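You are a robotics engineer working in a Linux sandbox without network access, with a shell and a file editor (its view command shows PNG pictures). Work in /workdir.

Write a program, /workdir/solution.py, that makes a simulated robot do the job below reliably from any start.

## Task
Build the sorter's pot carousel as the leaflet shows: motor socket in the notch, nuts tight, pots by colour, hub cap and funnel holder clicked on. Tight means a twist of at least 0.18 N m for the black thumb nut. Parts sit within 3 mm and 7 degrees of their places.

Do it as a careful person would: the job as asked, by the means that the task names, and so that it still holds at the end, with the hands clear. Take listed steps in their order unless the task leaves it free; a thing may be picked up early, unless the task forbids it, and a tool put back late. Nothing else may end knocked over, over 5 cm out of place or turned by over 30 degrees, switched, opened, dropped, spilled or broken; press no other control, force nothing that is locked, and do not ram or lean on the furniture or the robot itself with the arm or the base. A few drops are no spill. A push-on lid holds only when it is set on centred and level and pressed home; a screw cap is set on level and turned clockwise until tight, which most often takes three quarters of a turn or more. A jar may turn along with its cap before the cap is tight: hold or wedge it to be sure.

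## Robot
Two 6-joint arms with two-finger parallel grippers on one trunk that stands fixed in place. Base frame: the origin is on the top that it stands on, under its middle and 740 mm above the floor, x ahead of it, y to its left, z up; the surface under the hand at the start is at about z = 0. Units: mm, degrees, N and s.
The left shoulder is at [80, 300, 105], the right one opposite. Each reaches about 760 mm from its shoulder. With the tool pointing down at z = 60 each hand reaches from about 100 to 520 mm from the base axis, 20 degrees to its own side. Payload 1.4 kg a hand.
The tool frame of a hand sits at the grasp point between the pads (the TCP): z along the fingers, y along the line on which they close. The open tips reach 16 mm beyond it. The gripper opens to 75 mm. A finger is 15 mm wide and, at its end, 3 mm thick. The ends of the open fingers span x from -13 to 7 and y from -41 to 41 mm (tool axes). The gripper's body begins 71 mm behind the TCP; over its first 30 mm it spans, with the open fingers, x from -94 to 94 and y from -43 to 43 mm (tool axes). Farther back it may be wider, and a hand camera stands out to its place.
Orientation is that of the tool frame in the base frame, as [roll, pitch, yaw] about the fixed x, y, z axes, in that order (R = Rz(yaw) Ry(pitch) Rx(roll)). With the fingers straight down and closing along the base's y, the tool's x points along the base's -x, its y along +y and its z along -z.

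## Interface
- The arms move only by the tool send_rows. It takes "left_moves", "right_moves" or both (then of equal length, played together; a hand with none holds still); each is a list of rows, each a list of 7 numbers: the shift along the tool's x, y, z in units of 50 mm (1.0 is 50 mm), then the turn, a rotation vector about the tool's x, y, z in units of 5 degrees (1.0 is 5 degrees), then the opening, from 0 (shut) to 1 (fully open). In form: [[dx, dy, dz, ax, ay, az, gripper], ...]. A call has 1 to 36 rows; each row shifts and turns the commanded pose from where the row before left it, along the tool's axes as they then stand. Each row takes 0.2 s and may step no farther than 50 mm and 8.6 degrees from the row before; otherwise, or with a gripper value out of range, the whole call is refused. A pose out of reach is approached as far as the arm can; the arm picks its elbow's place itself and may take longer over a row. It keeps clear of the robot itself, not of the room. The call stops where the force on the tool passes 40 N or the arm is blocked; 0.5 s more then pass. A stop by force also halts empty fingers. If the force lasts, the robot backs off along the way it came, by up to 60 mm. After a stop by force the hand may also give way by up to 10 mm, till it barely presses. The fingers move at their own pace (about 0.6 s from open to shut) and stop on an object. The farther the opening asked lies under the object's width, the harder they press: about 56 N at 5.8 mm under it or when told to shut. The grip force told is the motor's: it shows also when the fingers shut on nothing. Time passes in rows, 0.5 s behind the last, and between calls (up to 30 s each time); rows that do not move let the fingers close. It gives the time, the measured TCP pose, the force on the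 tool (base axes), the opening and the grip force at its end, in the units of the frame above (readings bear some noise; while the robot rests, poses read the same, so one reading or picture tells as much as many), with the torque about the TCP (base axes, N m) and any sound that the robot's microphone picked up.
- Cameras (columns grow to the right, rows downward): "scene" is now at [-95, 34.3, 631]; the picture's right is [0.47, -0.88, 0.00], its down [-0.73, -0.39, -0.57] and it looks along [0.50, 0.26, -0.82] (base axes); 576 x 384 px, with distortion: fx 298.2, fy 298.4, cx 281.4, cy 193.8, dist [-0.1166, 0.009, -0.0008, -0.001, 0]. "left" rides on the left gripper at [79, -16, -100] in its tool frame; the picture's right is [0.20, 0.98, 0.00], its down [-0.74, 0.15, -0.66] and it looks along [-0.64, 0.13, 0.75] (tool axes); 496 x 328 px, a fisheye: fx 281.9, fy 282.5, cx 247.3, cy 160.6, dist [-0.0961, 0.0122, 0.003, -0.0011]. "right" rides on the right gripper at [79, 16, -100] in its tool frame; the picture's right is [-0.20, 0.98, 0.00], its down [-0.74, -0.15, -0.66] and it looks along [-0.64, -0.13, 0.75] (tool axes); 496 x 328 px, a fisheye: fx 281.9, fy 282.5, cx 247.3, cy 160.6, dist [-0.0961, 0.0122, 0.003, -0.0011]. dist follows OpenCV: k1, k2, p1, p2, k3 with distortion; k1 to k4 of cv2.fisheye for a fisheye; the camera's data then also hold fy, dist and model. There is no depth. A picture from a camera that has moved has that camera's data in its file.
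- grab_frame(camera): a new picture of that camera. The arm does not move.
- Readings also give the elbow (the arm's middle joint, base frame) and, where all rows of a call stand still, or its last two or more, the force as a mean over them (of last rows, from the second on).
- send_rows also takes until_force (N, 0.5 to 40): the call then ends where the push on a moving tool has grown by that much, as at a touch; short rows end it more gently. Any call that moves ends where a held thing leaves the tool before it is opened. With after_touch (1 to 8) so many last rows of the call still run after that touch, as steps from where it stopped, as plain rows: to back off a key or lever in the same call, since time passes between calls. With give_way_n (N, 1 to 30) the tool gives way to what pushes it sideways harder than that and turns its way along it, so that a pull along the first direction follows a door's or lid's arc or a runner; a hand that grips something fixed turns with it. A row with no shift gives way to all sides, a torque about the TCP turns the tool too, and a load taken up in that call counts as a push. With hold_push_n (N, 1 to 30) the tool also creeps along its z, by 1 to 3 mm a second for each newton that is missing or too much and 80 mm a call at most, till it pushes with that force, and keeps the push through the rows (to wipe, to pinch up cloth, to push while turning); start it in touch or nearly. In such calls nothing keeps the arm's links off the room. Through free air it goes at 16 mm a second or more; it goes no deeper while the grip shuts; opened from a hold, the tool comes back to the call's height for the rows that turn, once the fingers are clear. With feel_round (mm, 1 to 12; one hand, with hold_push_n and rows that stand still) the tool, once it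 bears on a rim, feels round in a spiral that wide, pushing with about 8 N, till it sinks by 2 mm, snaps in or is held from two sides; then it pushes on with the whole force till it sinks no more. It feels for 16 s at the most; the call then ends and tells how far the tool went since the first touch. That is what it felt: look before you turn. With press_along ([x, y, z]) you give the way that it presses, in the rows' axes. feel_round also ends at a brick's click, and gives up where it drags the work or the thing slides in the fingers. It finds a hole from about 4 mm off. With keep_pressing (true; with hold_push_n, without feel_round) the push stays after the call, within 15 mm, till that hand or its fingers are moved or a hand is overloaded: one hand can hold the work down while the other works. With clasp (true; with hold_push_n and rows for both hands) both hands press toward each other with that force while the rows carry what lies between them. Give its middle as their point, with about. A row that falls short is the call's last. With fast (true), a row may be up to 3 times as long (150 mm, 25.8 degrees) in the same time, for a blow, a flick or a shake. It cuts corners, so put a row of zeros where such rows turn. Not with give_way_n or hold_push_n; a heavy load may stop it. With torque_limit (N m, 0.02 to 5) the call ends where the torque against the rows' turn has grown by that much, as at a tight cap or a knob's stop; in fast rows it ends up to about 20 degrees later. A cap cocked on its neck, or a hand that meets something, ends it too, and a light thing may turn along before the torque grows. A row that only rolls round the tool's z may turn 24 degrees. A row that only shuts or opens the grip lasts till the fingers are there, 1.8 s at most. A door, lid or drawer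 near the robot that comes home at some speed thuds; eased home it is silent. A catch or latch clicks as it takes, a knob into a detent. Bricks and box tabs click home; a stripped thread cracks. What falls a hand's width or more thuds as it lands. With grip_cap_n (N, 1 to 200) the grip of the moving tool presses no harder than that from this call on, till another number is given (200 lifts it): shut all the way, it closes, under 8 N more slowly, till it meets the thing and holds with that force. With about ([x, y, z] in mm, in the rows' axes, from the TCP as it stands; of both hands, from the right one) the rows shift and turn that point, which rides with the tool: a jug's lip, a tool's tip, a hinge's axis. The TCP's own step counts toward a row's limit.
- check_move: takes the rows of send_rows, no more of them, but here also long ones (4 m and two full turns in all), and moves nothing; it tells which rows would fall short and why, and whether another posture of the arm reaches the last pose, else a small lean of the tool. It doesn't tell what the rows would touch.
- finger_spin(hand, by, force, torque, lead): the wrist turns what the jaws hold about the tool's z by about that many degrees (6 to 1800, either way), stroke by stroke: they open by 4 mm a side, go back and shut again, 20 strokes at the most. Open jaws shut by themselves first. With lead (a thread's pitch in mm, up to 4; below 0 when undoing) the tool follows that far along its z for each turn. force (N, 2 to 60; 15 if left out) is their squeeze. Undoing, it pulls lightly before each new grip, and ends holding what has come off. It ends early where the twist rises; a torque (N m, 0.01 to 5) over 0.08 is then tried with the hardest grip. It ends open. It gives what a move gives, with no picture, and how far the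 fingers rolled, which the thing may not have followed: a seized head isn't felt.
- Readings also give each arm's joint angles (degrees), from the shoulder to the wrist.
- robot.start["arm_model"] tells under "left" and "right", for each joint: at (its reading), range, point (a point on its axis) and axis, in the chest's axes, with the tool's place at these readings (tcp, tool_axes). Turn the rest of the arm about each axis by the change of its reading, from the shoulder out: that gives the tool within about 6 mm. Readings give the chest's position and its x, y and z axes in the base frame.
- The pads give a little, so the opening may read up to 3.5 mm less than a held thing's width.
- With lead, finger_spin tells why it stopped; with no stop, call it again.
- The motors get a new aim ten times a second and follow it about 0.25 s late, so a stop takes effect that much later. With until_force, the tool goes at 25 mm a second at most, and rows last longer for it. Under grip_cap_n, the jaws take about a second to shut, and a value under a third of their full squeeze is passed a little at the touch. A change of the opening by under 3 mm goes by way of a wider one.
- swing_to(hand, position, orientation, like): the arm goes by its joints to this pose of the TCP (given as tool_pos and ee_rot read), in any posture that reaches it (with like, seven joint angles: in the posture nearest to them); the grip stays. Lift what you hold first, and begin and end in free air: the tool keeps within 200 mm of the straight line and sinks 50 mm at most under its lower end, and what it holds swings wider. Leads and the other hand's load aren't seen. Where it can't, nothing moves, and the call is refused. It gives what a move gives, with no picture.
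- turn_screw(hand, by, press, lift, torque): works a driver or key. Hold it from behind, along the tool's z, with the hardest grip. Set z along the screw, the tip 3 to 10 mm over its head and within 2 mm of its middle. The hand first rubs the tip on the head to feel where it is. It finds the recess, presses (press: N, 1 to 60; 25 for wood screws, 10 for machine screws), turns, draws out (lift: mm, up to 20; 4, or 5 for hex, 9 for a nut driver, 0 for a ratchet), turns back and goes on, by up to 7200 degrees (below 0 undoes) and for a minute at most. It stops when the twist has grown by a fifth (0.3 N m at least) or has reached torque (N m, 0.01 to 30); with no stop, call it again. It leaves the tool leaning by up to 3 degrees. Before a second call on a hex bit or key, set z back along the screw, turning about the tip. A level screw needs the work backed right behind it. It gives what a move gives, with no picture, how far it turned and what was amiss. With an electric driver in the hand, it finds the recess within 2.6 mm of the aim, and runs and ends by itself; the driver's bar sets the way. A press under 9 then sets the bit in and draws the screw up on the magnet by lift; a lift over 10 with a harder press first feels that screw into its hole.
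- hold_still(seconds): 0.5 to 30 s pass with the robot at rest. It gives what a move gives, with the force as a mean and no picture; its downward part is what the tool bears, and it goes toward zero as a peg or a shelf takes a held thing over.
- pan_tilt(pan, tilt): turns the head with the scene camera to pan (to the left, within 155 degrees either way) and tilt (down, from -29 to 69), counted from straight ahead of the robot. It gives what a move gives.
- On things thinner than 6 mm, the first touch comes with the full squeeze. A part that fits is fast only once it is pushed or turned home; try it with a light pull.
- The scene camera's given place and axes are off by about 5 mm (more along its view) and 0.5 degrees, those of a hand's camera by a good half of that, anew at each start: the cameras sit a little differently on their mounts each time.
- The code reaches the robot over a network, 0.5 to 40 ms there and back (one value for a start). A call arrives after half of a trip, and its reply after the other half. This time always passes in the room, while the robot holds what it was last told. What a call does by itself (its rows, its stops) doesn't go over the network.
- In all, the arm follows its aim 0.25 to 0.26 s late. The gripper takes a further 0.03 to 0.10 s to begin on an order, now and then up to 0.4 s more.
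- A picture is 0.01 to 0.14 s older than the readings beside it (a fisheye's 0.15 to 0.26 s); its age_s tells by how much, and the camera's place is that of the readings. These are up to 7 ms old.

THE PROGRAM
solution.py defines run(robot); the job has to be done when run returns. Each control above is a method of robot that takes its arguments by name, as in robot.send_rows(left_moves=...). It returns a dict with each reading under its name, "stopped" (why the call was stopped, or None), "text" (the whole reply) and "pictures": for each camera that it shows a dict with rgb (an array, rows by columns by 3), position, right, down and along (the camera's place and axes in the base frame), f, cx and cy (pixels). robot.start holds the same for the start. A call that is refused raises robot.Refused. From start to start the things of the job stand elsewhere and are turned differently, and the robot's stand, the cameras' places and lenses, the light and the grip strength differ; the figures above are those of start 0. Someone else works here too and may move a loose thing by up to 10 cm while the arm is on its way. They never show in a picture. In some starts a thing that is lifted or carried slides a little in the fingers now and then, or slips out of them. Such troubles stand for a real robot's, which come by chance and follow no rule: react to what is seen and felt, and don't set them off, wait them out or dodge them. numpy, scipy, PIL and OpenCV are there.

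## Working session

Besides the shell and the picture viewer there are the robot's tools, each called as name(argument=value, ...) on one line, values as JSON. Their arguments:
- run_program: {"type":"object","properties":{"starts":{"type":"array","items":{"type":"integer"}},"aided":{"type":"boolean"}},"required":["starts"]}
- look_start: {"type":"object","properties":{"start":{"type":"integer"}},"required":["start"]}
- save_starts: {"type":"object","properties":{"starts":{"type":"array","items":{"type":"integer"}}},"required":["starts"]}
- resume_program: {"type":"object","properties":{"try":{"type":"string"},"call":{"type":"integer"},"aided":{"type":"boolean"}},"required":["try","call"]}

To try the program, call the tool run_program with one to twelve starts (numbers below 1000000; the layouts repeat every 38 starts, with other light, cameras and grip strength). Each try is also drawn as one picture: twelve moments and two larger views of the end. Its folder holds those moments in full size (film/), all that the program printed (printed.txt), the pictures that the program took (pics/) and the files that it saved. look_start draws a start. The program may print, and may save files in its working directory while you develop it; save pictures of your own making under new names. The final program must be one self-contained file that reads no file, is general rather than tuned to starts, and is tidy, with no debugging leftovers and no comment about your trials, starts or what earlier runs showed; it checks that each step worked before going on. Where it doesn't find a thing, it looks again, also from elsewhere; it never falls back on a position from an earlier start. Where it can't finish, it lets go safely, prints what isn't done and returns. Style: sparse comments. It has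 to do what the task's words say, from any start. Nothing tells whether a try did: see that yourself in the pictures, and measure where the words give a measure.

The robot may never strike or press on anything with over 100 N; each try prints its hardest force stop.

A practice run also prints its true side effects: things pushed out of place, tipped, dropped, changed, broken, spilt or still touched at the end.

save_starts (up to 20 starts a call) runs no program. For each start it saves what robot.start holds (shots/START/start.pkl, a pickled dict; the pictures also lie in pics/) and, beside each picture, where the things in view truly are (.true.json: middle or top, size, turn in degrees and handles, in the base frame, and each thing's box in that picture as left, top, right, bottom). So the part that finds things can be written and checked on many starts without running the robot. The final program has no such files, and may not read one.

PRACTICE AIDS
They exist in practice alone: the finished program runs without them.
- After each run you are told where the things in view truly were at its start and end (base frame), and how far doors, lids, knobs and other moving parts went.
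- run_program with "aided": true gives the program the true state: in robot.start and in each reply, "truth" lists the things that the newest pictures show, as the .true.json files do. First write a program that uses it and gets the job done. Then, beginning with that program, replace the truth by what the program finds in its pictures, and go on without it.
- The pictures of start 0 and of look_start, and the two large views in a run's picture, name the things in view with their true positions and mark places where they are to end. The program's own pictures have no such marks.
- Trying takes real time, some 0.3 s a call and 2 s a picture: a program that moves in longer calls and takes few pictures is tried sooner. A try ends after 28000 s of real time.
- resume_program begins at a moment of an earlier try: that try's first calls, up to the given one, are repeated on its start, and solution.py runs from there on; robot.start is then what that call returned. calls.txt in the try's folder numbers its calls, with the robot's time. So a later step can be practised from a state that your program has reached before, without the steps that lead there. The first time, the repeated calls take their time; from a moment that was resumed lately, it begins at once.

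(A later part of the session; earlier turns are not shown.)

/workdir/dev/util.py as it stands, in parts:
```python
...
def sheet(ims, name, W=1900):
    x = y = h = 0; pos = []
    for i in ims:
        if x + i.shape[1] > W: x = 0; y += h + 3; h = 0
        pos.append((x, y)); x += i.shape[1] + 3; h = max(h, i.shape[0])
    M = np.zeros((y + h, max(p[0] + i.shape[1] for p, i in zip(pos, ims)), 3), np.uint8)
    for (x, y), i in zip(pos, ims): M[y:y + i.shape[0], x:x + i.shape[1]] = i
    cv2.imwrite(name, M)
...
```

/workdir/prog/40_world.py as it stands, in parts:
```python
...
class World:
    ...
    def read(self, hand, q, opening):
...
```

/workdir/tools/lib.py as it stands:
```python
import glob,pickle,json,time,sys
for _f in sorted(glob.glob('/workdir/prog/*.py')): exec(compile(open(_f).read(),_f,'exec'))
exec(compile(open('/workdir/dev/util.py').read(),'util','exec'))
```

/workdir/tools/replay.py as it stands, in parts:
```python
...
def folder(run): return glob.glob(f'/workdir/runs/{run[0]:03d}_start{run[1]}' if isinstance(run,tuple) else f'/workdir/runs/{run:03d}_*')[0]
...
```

View /workdir/view/a.png

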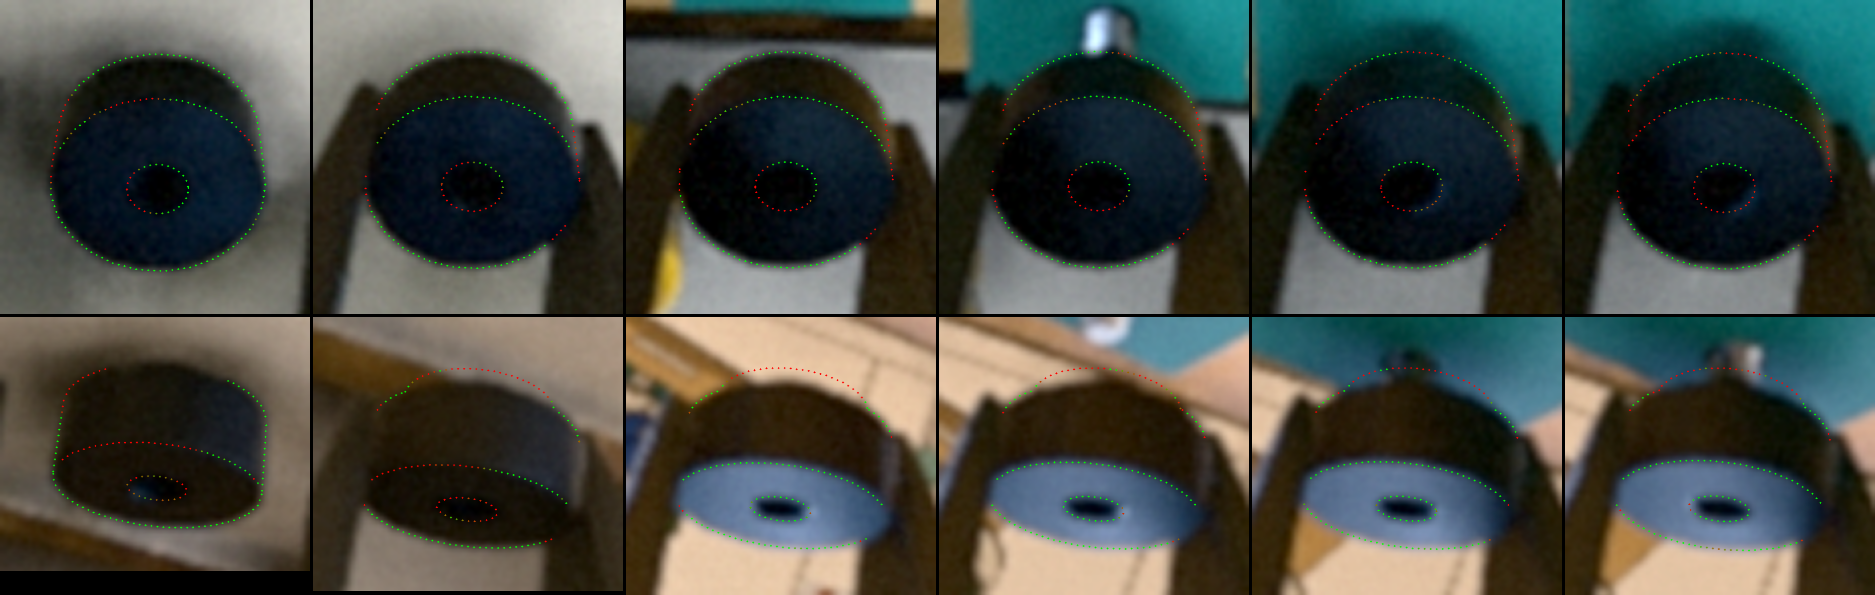

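```bash
cd /workdir && cat >> tools/replay.py <<'E'
def strip(items,name='view/a.png',sc=.47):
    import re
    ims=[]
    for r,ns in items:
        have=sorted(int(re.findall(r'o(\d+)\.jpg',f)[-1]) for f in glob.glob(folder(r)+'/o*.jpg'))
        for n in ns:
            n=min(have,key=lambda k:abs(k-n));i=cv2.resize(cv2.imread(f'{folder(r)}/o{n:03d}.jpg'),None,fx=sc,fy=sc,interpolation=cv2.INTER_AREA)
            cv2.putText(i,f'{r[1]}:{n}',(3,i.shape[0]-6),0,.6,(0,0,0),4);cv2.putText(i,f'{r[1]}:{n}',(3,i.shape[0]-6),0,.6,(0,255,255),1);ims.append(i)
    sheet(ims,name)
E
cat > /tmp/a.py <<'E'
exec(open('/workdir/tools/replay.py').read())
strip([((26,62),(229,235,239,241)),((26,52),(252,254,259,284)),((26,57),(110,112,124,157)),((26,66),(308,310)),((26,45),(888,890))])
E
python3 /tmp/a.py; awk '/CK 83 /,/\[157\] TROUBLE/' runs/026_start57/log.txt | cut -c1-130 | tail -42
```

```text
CK 83 first nut  t=190 cpu=49 real=367
[83] leg first nut left False
  look 85 l holder 0.88, funnel 0.69, FIRSTN 0.87
  look 87 l funnel 0.72, holder 0.91, FIRSTN 0.85
  look 89 l funnel 0.76, holder 0.90, FIRSTN 0.74
[91] gripped 24.7 25.5
  look 93 l funnel 0.77, holder 0.92, FIRSTN 0.72
  look 95 l BASE 0.81, plate 0.89, motor 0.70, FIRSTN 0.68, bluepo 0.86
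  look 97 l BASE 0.85, plate 0.89, motor 0.71, FIRSTN 0.74, bluepo 0.89, yellow 0.86
  look 102 l BASE 0.77, plate 0.90, motor 0.70, holder 0.87, FIRSTN 0.73, bluepo 0.92, yellow 0.80
[102] gate 6.5 [0 0] [ 1.59 -0.68 16.24 -0.5  -1.31  0.19]
  look 107 l BASE 0.69, plate 0.90, motor 0.72, holder 0.88, FIRSTN 0.73, bluepo 0.92, yellow 0.83
[107] gate 6.5 [0 0] [ 2.55 -0.9  15.75 -0.69 -1.75  0.25]
  look 112 l BASE 0.54, holder 0.89, FIRSTN 0.72, bluepo 0.96, yellow 0.82
[112] TROUBLE the base is not where it was
  look 115 l base 0.81, plate 0.91, motor 0.74, firstn 0.77, bluepo 0.89
  find base left [305. 215.  93.] yaw -10 tilt 0
  look 117 l BASE 0.78, plate 0.87, motor 0.70, FIRSTN 0.71, bluepo 0.89, yellow 0.88
  look 119 l BASE 0.80, plate 0.89, motor 0.74, FIRSTN 0.72, bluepo 0.90, yellow 0.89
  look 124 l BASE 0.59, holder 0.87, FIRSTN 0.77, bluepo 0.96, yellow 0.78
[124] TROUBLE the base is not where it was
  look 127 l base 0.83, plate 0.88, motor 0.72, firstn 0.77, bluepo 0.88
  find base left False
  find base scene [304. 215.  94.] yaw -10 tilt 0
  look 136 l BASE 0.81, plate 0.89, motor 0.72, FIRSTN 0.82, bluepo 0.89, yellow 0.88
  look 138 l BASE 0.83, plate 0.87, motor 0.71, holder 0.87, FIRSTN 0.74, bluepo 0.95, yellow 0.80
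  look 143 l BASE 0.79, plate 0.91, motor 0.74, holder 0.87, FIRSTN 0.75, bluepo 0.96, yellow 0.79
[143] gate 6.5 [0 0] [ 0.68 -5.68  5.57 -0.71  0.25 -1.32]
  look 148 l BASE 0.72, plate 0.86, motor 0.72, holder 0.87, FIRSTN 0.78, bluepo 0.83, yellow 0.80
[148] gate 6.5 [0 0] [-3.31 -1.75  5.95  0.19  0.59 -0.71]
  look 153 l BASE 0.75, plate 0.73, motor 0.68, bluepo 0.91, FIRSTN 0.79, yellow 0.84
[153] gate 6.5 [0.56 0.57] [-5.13 11.99  3.7   3.41  0.52 -0.01]
[154] started 5
  look 157 l BASE 0.76, plate 0.81, motor 0.71, yellow 0.79, FIRSTN 0.88, cap 0.72
[157] released 0.88 [  0.34   8.76  -4.36   0.19   0.1  -15.07]
[157] TROUBLE the first nut does not sit in its place
```

View /workdir/view/a.png

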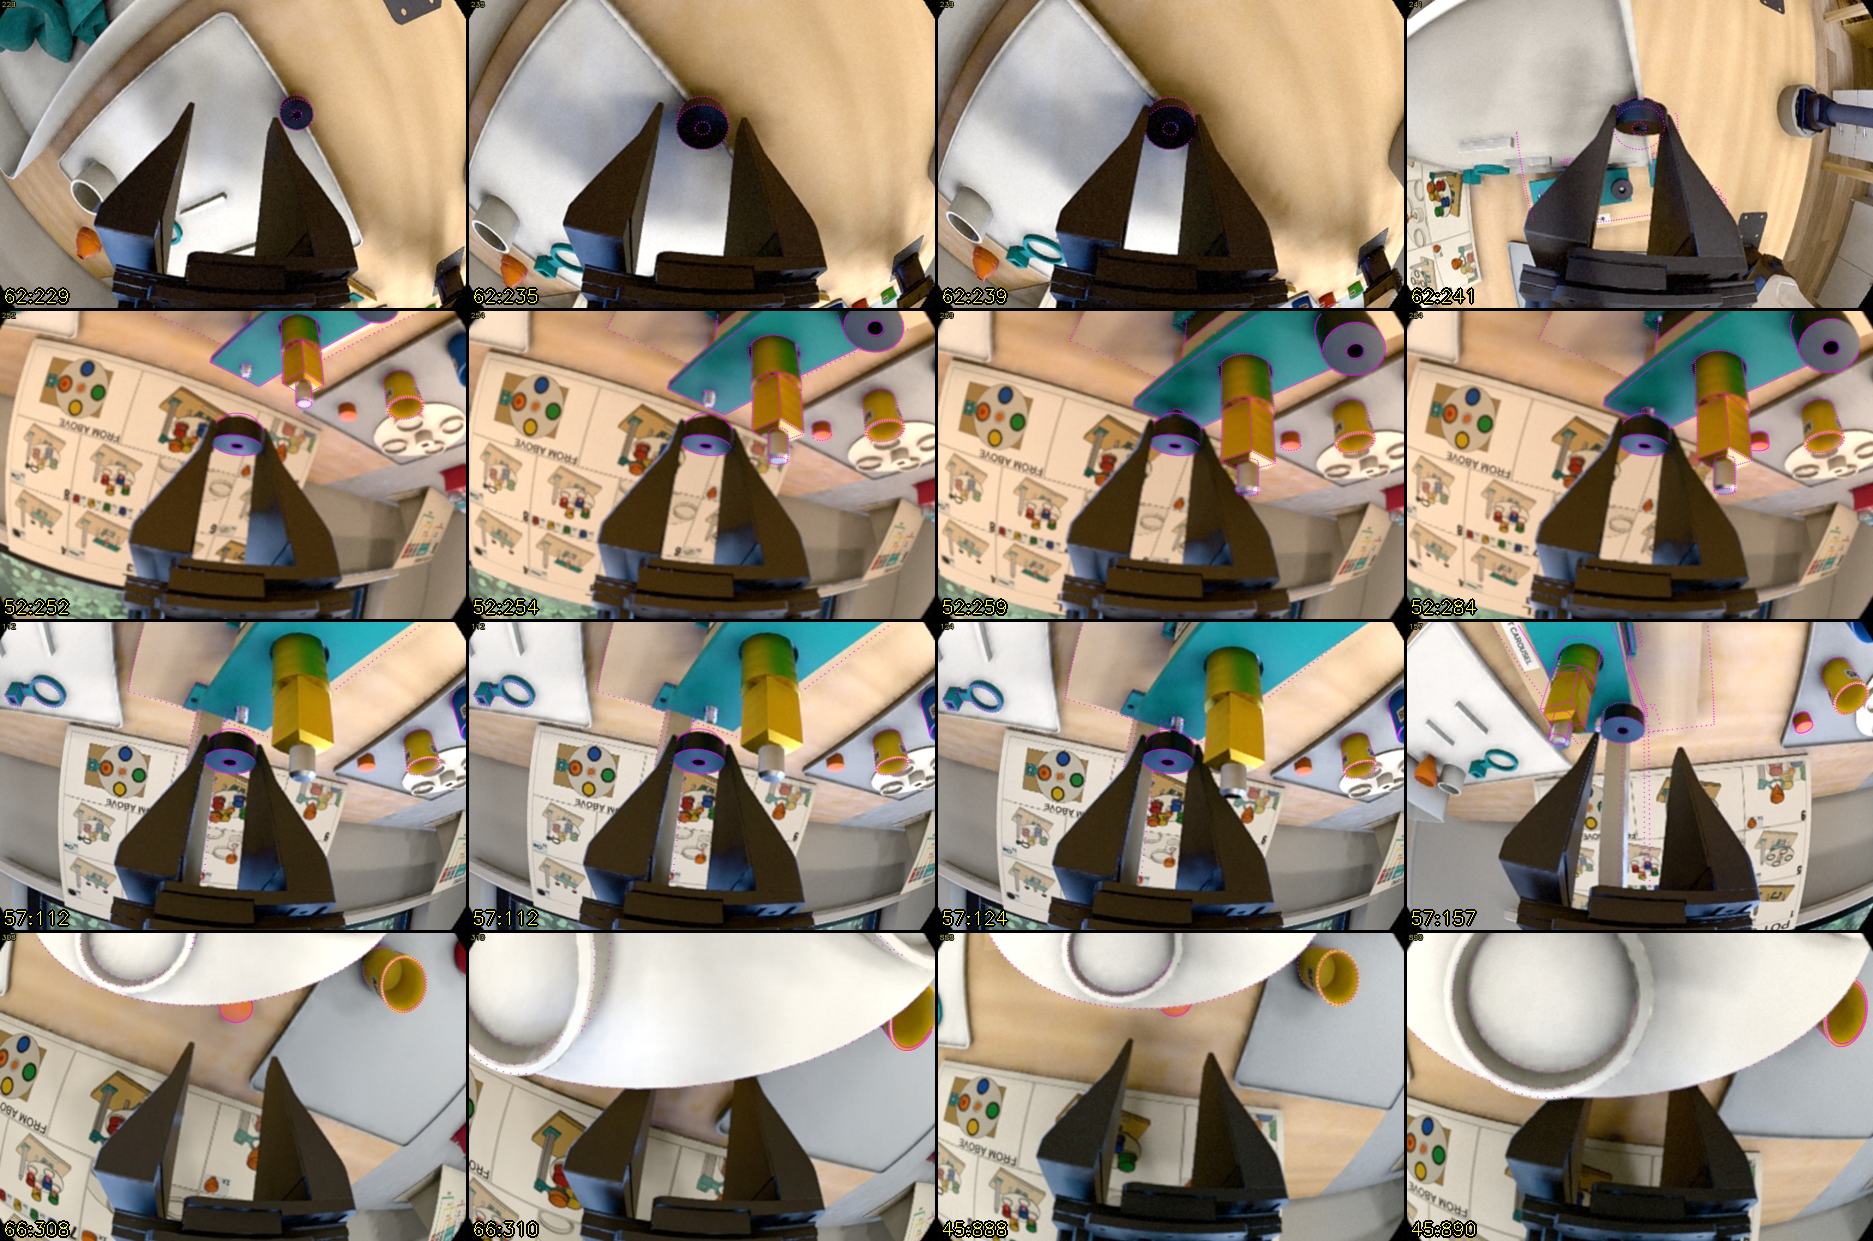

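```bash
cd /workdir; ls; wc -l prog/*.py
```

```text
dev
go
mk
pics
prog
runs
shots
solution.py
src
start0
tools
view
   168 prog/10_geom.py
   238 prog/20_shapes.py
   222 prog/30_view.py
   220 prog/40_world.py
   263 prog/45_find.py
   283 prog/50_plan.py
   108 prog/60_arm.py
   195 prog/70_body.py
   403 prog/80_job.py
  2100 total
```

```bash
cd /workdir; cat prog/80_job.py
```

```text
# ---------------------------------------------------------------- picking, placing and the whole job

UP = np.array([0, 0, 1.0])
SEARCH = [(0, 0)] * 2 + [(r * np.cos(a), r * np.sin(a)) for r, n in ((0.8, 4), (1.6, 6)) for a in np.arange(n) * 2 * np.pi / n + r]
PUSHES = {'cap': Grip((0, 0, 16), 0, -2), 'holder': Grip((0, 0, 20), 13, -2, range(0, 360, 90))}
STEP = 7.5


class Job(Body):
    def __init__(self, robot):
        super().__init__(robot)
        self.done, self.barred, self.stops = [], [], 0

    def approach(self, part, hand, grasp, opening):
        """Brings the open fingers round a part, with a look at each stage. Tells whether it stayed in its place."""
        world = self.world
        self.park(OTHER[hand])
        self.arms[hand].opening = opening
        for back, rise in ((0, 75), (22, 0)):
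            self.travel(hand, self.over(hand, world.pose(part) @ grasp, rise, back), settle=not rise)
            if part.parent is not None:
                self.see_assembly(hand, part)
            elif not self.sight(hand, part):
                return False
        self.reach(hand, world.pose(part) @ grasp)
        self.look(hand, part)
        if norm(untwist(world.between(part, hand)[0] @ inv(grasp))[:3]) > 1.5:
            self.reach(hand, world.pose(part) @ grasp)
        return True

    def see_assembly(self, hand, *wanted):
        """Looks at some parts and at the base, which must be in its place if it is in sight."""
        world, base = self.world, self.world.parts['base']
        scores = self.look(hand, base, *wanted)
        built = [part for part in world.family(base) if part in scores]
        if max(scores[part] for part in built) < 0.6 and any(world.in_sight(self.view, part) for part in built):
            raise Lost(base)
        return scores

    def pick(self, part, hand, grip, grasp):
        world, arm = self.world, self.arms[hand]
        if not self.approach(part, hand, grasp, min(grip.width + SPREAD, 75)):
            return False
        arm.grip(0)
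        self.trace('gripped', world.opening[hand], grip.width)
        if abs(world.opening[hand] + 1 - grip.width) > 3.5:
            arm.grip(min(grip.width + SPREAD, 75))
            raise Trouble(f'the fingers missed the {part.name}')
        world.attach(part, hand)
        world.loosen(part, (0.7, 1.5, 0.5, 1.5, 1, 1.5))
        world.centre(part, hand, grip.point)
        self.lift(hand, LIFT)
        self.see_held(hand)
        return True

    def lift(self, hand, rise):
        arm, room, tool = self.arms[hand], Room(self.world, hand), self.world.pose(hand)
        way = room.joints(shift(0, 0, np.linspace(0, rise, 2 + int(rise / 15))) @ tool)
        way = np.clip(arm.q + way[1:] - way[0], LOW + 2, HIGH - 2)
        if not arm.send(arm.glide(way[np.isfinite(way).all(1)], 0.5), rest=2):
            raise Trouble(f'the {hand} arm was stopped')

    def see_held(self, hand, scores=None):
        """Makes sure of how the held part sits, looking wider if it has slid."""
        part = self.world.held(hand)
        if not (scores or self.look(hand, part))[part]:
            self.trace('slid?')
            self.world.see(self.view, part, 2.5 * SLID)

    def seat(self, part):
        """The part that carries this one, and the place on it."""
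        parts, name = self.world.parts, sort_of(part)
        host = parts[{'turntable': 'motor', 'cap': 'turntable', 'pot': 'turntable', 'funnel': 'holder'}.get(name, 'base')]
        seat = inv(SEATS.get(host.name, np.eye(4))) @ SEATS[part.name]
        if name == 'pot':
            seat = rz(-90 * np.round(heading(self.world.between(parts['base'], host)[0]) / 90)) @ seat
        return host, seat

    def ease(self, hand, goals, rise):
        """The cost of setting the held part down at each of these poses."""
        room, part = Room(self.world, hand), self.world.held(hand)
        tool = goals @ inv(self.world.between(hand, part)[0])
        q = [room.joints(T) for T in (tool, shift(0, 0, rise) @ tool, tool @ shift(0, 0, -22))]
        cost = strain(q[0]) + 0.3 * strain(q[1]) + 0.1 * strain(q[2])
        for k in range(3):
            ok = np.isfinite(cost)
            if ok.any():
                tips, rest = room.clearance(q[k][ok], min(self.world.opening[hand] + SPREAD, 75))
                cost[ok] += squeeze(np.maximum(tips, 0.3 + np.minimum(tips + 2.5, 0)), rest) * (0.3 if k else 1)
        return cost

    def best_turn(self, part, hand, goal, rise):
        """Of the yaws that look alike, the one that suits the arm best."""
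        turns = np.arange(0, 360, 360 // (part.kind.turns or 72))
        cost = self.ease(hand, goal @ rz(turns), rise)
        if not np.isfinite(cost.min()):
            raise Trouble(f'the {part.name} cannot be set down as it is held')
        if sort_of(part) == 'nut':
            cost = cost + 0.2 * sum(np.minimum(np.roll(cost, k), 4) for k in range(1, 13))
        return rz(turns[np.argmin(cost)])

    def set_down(self, part, hand, goal=None):
        """Puts the held part on the table: at the goal, or else wherever that is easiest."""
        world, arm = self.world, self.arms[hand]
        if goal is None:
            poses, _, extra = staging(world, Room(world, hand), part)
            cost = extra + self.ease(hand, poses, LIFT) + norm(poses[:, :3, 3] - world.pose(part)[:3, 3], axis=1) / 300
            goal = poses[np.argmin(cost)]
        goal = goal @ self.best_turn(part, hand, goal, LIFT)

        def tool(height):
            return shift(0, 0, height) @ goal @ inv(world.between(hand, part)[0])

        self.travel(hand, self.over(hand, tool(10), 30))
        self.see_held(hand)
        self.reach(hand, tool(6), 2.5)
        arm.send(arm.glide([world.joints(hand, tool(-3))], 0.15), rest=2)
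        T = world.pose(part)
        T = shift(*T[:2, 3] - goal[:2, 3], 0) @ goal
        world.put(part, T, doubts(world, part, T) * (0.4, 0.4, 1, 1, 1, 0.4))
        self.back_off(hand)
        part.sure &= part.name != 'funnel'
        self.sight(hand, part)

    def back_off(self, hand):
        world, arm = self.world, self.arms[hand]
        arm.opening = min(world.opening[hand] + SPREAD, 75) if arm.opening == 0 else arm.opening
        arm.send([arm.q + arm.sag(arm.q)], rest=4)
        arm.send(arm.glide([self.over(hand, world.pose(hand), 0, 22)], 0.4), rest=2)

    def insert(self, part, hand, host, seat):
        """Lowers the held part through each place where it may catch, looking and trying aside until it passes."""
        world, arm, gates = self.world, self.arms[hand], GATES[sort_of(part)]

        def tool(height, aside=(0, 0)):
            return world.pose(host) @ seat @ shift(*aside, height) @ inv(world.between(hand, part)[0])

        def look():
            self.see_held(hand, self.see_assembly(hand, part, host))
            return untwist(inv(seat) @ world.between(host, part)[0])

        self.travel(hand, self.over(hand, tool(gates[0] + 6), 40))
        look()
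        self.travel(hand, self.over(hand, tool(gates[0] + 6), 8), settle=True)
        look()
        for gate in gates:
            depth = {'nut': 4, 'holder': 12}.get(sort_of(part), min(gate - 1, 8))
            for aside in SEARCH:
                q = world.joints(hand, tool(gate, aside))
                nod = np.eye(6)[1] / jacobian(hand, q, fk(hand, q)[:3, 3])[2, 1]
                if not arm.settle([q + 5 * nod], 0.4, 0.5):
                    raise Trouble(f'the {hand} arm was stopped')
                arm.send([arm.aim - k * nod + np.eye(6)[1] * FRICTION for k in np.linspace(3, 5 + depth, 4)], rest=2)
                error = look()
                self.trace('gate', gate, aside, error)
                if error[2] < gate - min(depth / 2, 3.3) or sort_of(part) == 'nut' and norm(error[:2]) < 1.1 and error[2] < gate:
                    break
            else:
                raise Trouble(f'the {part.name} does not go in')
        if sort_of(part) != 'nut':
            arm.send(arm.glide([world.joints(hand, tool(0))], 0.2), rest=1)
            self.press(hand, tool(0), world.pose(host) @ seat, 28 if part.name in PUSHES else 5)

    def press(self, hand, tool, T, most):
        """Bears down at the origin of T, ever harder up to a force or until something clicks."""
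        arm, q = self.arms[hand], self.world.joints(hand, tool)
        point = (fk(hand, q) @ inv(tool) @ T)[:3, 3]
        for force in np.linspace(0, most, 1 + int(np.ceil(most / 6)))[1:]:
            if arm.clicked and most > 6 or not arm.send(np.linspace(arm.aim, arm.pushing(q, point, -force * UP), 4)[1:], rest=2):
                break
            self.trace('press', force, arm.miss(q), arm.clicked)
        arm.send(np.linspace(arm.aim, arm.pushing(q, point, -UP), 4)[1:], rest=1)

    def push_home(self, part):
        """Clicks a part on that sits in its place, with the finger tips."""
        world, push = self.world, PUSHES[part.name]
        grasps = Grasps(part, [push])
        cost = np.array([grasps.costs(Room(world, hand, [part], parked=True), world.pose(part), 5) for hand in world.hands])
        if not np.isfinite(cost.min()):
            raise Trouble(f'no hand can press the {part.name} home')
        h, k = np.unravel_index(np.argmin(cost), cost.shape)
        hand, arm, pose = world.hands[h], self.arms[world.hands[h]], grasps.pose[k]
        tool = shift(0, 0, 6 * abs(np.sin(np.radians(grasps.lean[k])))) @ pose
        self.approach(part, hand, tool, push.width + 3.0)
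        arm.clicked = False
        self.press(hand, world.pose(part) @ shift(0, 0, -4) @ tool, world.pose(part) @ shift(*push.point), 28)
        self.back_off(hand)
        if not arm.clicked:
            raise Trouble(f'the {part.name} does not click')

    def release(self, part, hand, host, seat):
        """Lets go, and checks that the part sits in its place."""
        world = self.world
        world.attach(part, host)
        world.loosen(part, (1, 1, 1.5, 1.5, 1.5, 1.5))
        world.tie(host, part, seat, (2, 2, 2, 3, 3, 3))
        self.back_off(hand)
        seen = self.see_assembly(hand, part)[part]
        error = untwist(inv(seat) @ world.between(host, part)[0])
        self.trace('released', seen, error)
        turn = abs(error[5]) if part.kind.turns else 0
        if not seen or norm(error[:2]) > 3 or error[2] > 3 + 3 * (part.name in PUSHES) or max(norm(error[3:5]), turn) > 6.5:
            world.attach(part, None)
            world.loosen(part, (2, 2, 2, 4, 4, 4))
            raise Trouble(f'the {part.name} does not sit in its place')
        world.tie(host, part, seat, (0.4, 0.4, 0.2, 0.2, 0.2, 1.0))

    def free_turns(self, nut, hand, tool):
        """Which of these tool poses round a nut, given from its seat, are clear at both ends of its thread."""
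        room, free = Room(self.world, hand, [nut], parked=True), np.ones(len(tool), bool)
        for height in (0, 6):
            q = room.joints(self.world.pose(self.world.parts['base']) @ SEATS[nut.name] @ shift(0, 0, height) @ tool)
            free &= np.isfinite(strain(q)) & (slack(q) > 5) & (np.abs(q[:, 4] - 90) < 55)
            for opening in (25, 37):
                if free.any():
                    tips, rest = room.clearance(q[free], opening)
                    free[free] = (tips > 1.5) & (rest > 5)
        return free

    def stroke(self, nut, hand):
        """The worth of the best clockwise stroke that a hand can make round a nut, and its tool poses from the seat."""
        best = (0.0, None)
        for lean in (0, 6, -6, 12, -12, 18, 24, 30, 36):
            tool = nut.kind.grips[0].pose(np.arange(360, 0, -STEP), lean)
            free = np.tile(self.free_turns(nut, hand, tool), 2)
            runs = [np.argmin(np.r_[free[k:k + 19], False]) for k in range(len(tool))]
            k = int(np.argmax(runs))
            worth = runs[k] * STEP / (1 + abs(lean) / 25)
            if runs[k] > 3 and worth > best[0]:
                best = worth, np.roll(tool, -k, 0)[:runs[k]]
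        return best

    def sweep(self, hand, opening, poses, **options):
        """Sets the fingers, then goes through tool poses that lie a step apart."""
        arm, way = self.arms[hand], np.array([self.world.joints(hand, T) for T in poses])
        lead = 0.8 * FRICTION * np.clip(np.diff([arm.q, *way], axis=0) / 0.2, -1, 1)
        first, arm.opening = [arm.aim] * (opening != arm.opening), opening
        return arm.send(first + [q + arm.sag(q) + d for q, d in zip(way, lead)], rest=1, **options)

    def start_nut(self, nut, hand):
        """Gives a nut that is held on its stud the first turn."""
        world, base = self.world, self.world.parts['base']
        now = inv(SEATS[nut.name]) @ world.between(base, nut)[0]
        tool = rz(heading(now) - STEP * np.arange(1, 13)) @ inv(world.between(hand, nut)[0])
        count = np.argmin(np.r_[self.free_turns(nut, hand, tool), False])
        if count:
            self.sweep(hand, 0, world.pose(base) @ SEATS[nut.name] @ shift(0, 0, now[2, 3] - 2) @ tool[:count])
        self.trace('started', count)

    def whirl(self, hand, poses, most):
        """Quick strokes through the poses and back, up to so many degrees. Gives the degrees, or 0 if it was stopped."""
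        arm, span = self.arms[hand], (len(poses) - 1) * STEP
        way = np.array([self.world.joints(hand, T) for T in poses])
        way = np.array([np.interp(np.linspace(0, span, 1 + len(way) // 2), STEP * np.arange(len(way)), q) for q in way.T]).T
        aims, lead = way + [arm.sag(q) for q in way], 0.8 * FRICTION * np.clip(np.gradient(way, axis=0) / 0.4, -1, 1)
        count = int(np.clip(most / span, 1, 17 // len(way)))
        rows, openings = [*aims + lead, *(aims - lead)[::-1]] * count, ([21.5] * len(way) + [37] * len(way)) * count
        return count * span * arm.send(rows, 1, openings, fast=True, torque_limit=0.3)

    def tighten(self, nut):
        """Turns a nut down in strokes, quick ones first, until the twist stops the hand twice in a row."""
        world, base, seat = self.world, self.world.parts['base'], SEATS[nut.name]
        plans = {hand: self.stroke(nut, hand) for hand in world.hands}
        hand = max(plans, key=lambda h: plans[h][0] * (1.4 if h == self.view.camera else 1))
        arm, tool = self.arms[hand], plans[hand][1]
        if tool is None:
            raise Trouble(f'no hand can turn the {nut.name}')
        self.trace('stroke', hand, len(tool) * STEP, plans[hand][0])
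        world.attach(nut, base, -heading(world.between(base, nut)[0]))
        self.approach(nut, hand, tool[0], 37)
        stops = 0
        for count in range(45):
            height = max((inv(seat) @ world.between(base, nut)[0])[2, 3], 0)
            poses = world.pose(base) @ seat @ shift(0, 0, height - 0.3) @ tool
            turned = self.whirl(hand, poses, (height - 0.5) * 360) if height > 0.8 and not arm.adrift else None
            if not turned:
                if arm.adrift:
                    self.sweep(hand, 37, poses[:self.nearest(hand, poses) + 1][::-1])
                    arm.swing(arm.aim)
                through = self.sweep(hand, 0, poses[1:], torque_limit=0.25)
                stopped, gripped = not through and 'torque' in str(arm.reply['stopped']), world.opening[hand]
                at = self.nearest(hand, poses)
                turned, stops = at * STEP, (stops + 1) * (stopped and height < 1)
                self.trace('turn', at, height, world.opening[hand], arm.reply[hand + '_ft_torque'])
                self.sweep(hand, 37, poses[:at + 1][::-1] if stops < 2 else poses[at:at + 1])
                if abs(gripped - 24.5) > 3.5:
                    raise Trouble(f'the fingers missed the {nut.name}')
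            world.put(nut, seat @ shift(0, 0, max(height - turned / 360, 0)), (0.1, 0.1, 0.3, 0.1, 0.1, 0.1), base)
            world.loosen(base, (1, 1, 0.02, 0.02, 0.02, 1))
            if stops == 2:
                self.back_off(hand)
                self.see_assembly(hand, nut)
                self.trace('tight', untwist(inv(seat) @ world.between(base, nut)[0]))
                return
            if turned > 60 or stops or count % 3 == 0:
                self.see_assembly(hand, nut)
                self.trace('whirled', turned, height, untwist(inv(seat) @ world.between(base, nut)[0])[2], untwist(world.pose(base))[[0, 1, 5]], untwist(inv(tool[0]) @ world.between(nut, hand)[0]))
        raise Trouble(f'the {nut.name} does not get tight')

    def nearest(self, hand, poses):
        return int(np.argmin(norm(poses[:, :3, :3] - self.world.pose(hand)[:3, :3], axis=(1, 2))))

    def advance(self, part):
        """Takes the next step toward having a part mounted. Tells whether it is done."""
        world, base = self.world, self.world.parts['base']
        for thing in (base, part):
            if thing.T is None:
                self.locate(thing)
        host, seat = self.seat(part)
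        if part.parent is host:
            (self.tighten if sort_of(part) == 'nut' else self.push_home)(part)
            return True
        if part.parent not in SIDE:
            if not part.sure and part.name in ('motor', 'funnel'):
                self.inspect(part)
            hand, grip, grasp, stop = next_leg(world, part, world.pose(host) @ seat, self.barred, 5 * 2 ** self.stops)
            self.trace('leg', part.name, hand, stop is not None)
            self.barred.append((hand, world.pose(part) @ grasp))
            if not self.pick(part, hand, grip, grasp):
                self.barred.pop()
                return False
            if stop is not None:
                self.set_down(part, hand, stop)
                self.barred, self.stops = [], self.stops + 1
                return False
        hand, arm = part.parent, self.arms[part.parent]
        seat = seat @ self.best_turn(part, hand, world.pose(host) @ seat, GATES[sort_of(part)][0] + 6)
        arm.clicked = False
        self.insert(part, hand, host, seat)
        if sort_of(part) == 'nut':
            self.start_nut(part, hand)
            seat = seat @ shift(0, 0, 5.5)
        self.release(part, hand, host, seat)
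        return sort_of(part) != 'nut' and (arm.clicked or part.name not in PUSHES)

    def recover(self, trouble):
        """Frees the hands after some trouble, and finds again what is lost."""
        world = self.world
        for hand in world.hands:
            part = world.held(hand)
            if part:
                self.lift(hand, 30)
                if not isinstance(trouble, Lost):
                    self.set_down(part, hand)
            elif np.min(Room(world, hand).clearance(self.arms[hand].q, self.spread(hand))) < 8:
                self.back_off(hand)
        if isinstance(trouble, Lost):
            hand = self.view.camera
            self.lift(hand, 50)
            self.look(hand)
            trouble.part.sure = False
            if not find(world, [self.view], trouble.part, self.middle(trouble.part)):
                self.locate(trouble.part)

    def mount(self, part):
        """Works on a part until it is mounted, or gives up with the last trouble."""
        trouble, last = None, 'it takes too many steps'
        self.barred, self.stops = [], 0
        for _ in range(14):
            try:
                if trouble:
                    self.recover(trouble)
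                    trouble = None
                if self.advance(part):
                    return
            except (Trouble, self.robot.Refused) as error:
                self.trace('TROUBLE', error)
                trouble = last = error
        raise Trouble(f'the {part.name} could not be mounted ({last})')

    def build(self):
        for arm in self.arms.values():
            arm.swing(arm.q + (0, -6, -10, -3, 0, 0))
        self.survey()
        for name in SEATS:
            self.mark(name)
            self.mount(self.world.parts[name])
            self.done.append(name)
        self.mark('end')

    def leave(self, hand):
        """Puts down what the hand still holds and takes it out of the way."""
        part = self.world.held(hand)
        try:
            if part:
                self.set_down(part, hand)
            self.park(hand)
        except (Trouble, self.robot.Refused) as error:
            print(f'The {hand} hand is not parked: {error}.')


def run(robot):
    job = Job(robot)
    try:
        job.build()
    except (Trouble, robot.Refused) as error:
        print(f'Stopped: {error}.')
    for hand in job.world.hands:
        job.leave(hand)
    missing = [name for name in SEATS if name not in job.done]
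    print(f'Not done: {", ".join(missing)}.' if missing else 'The carousel is built.')
```

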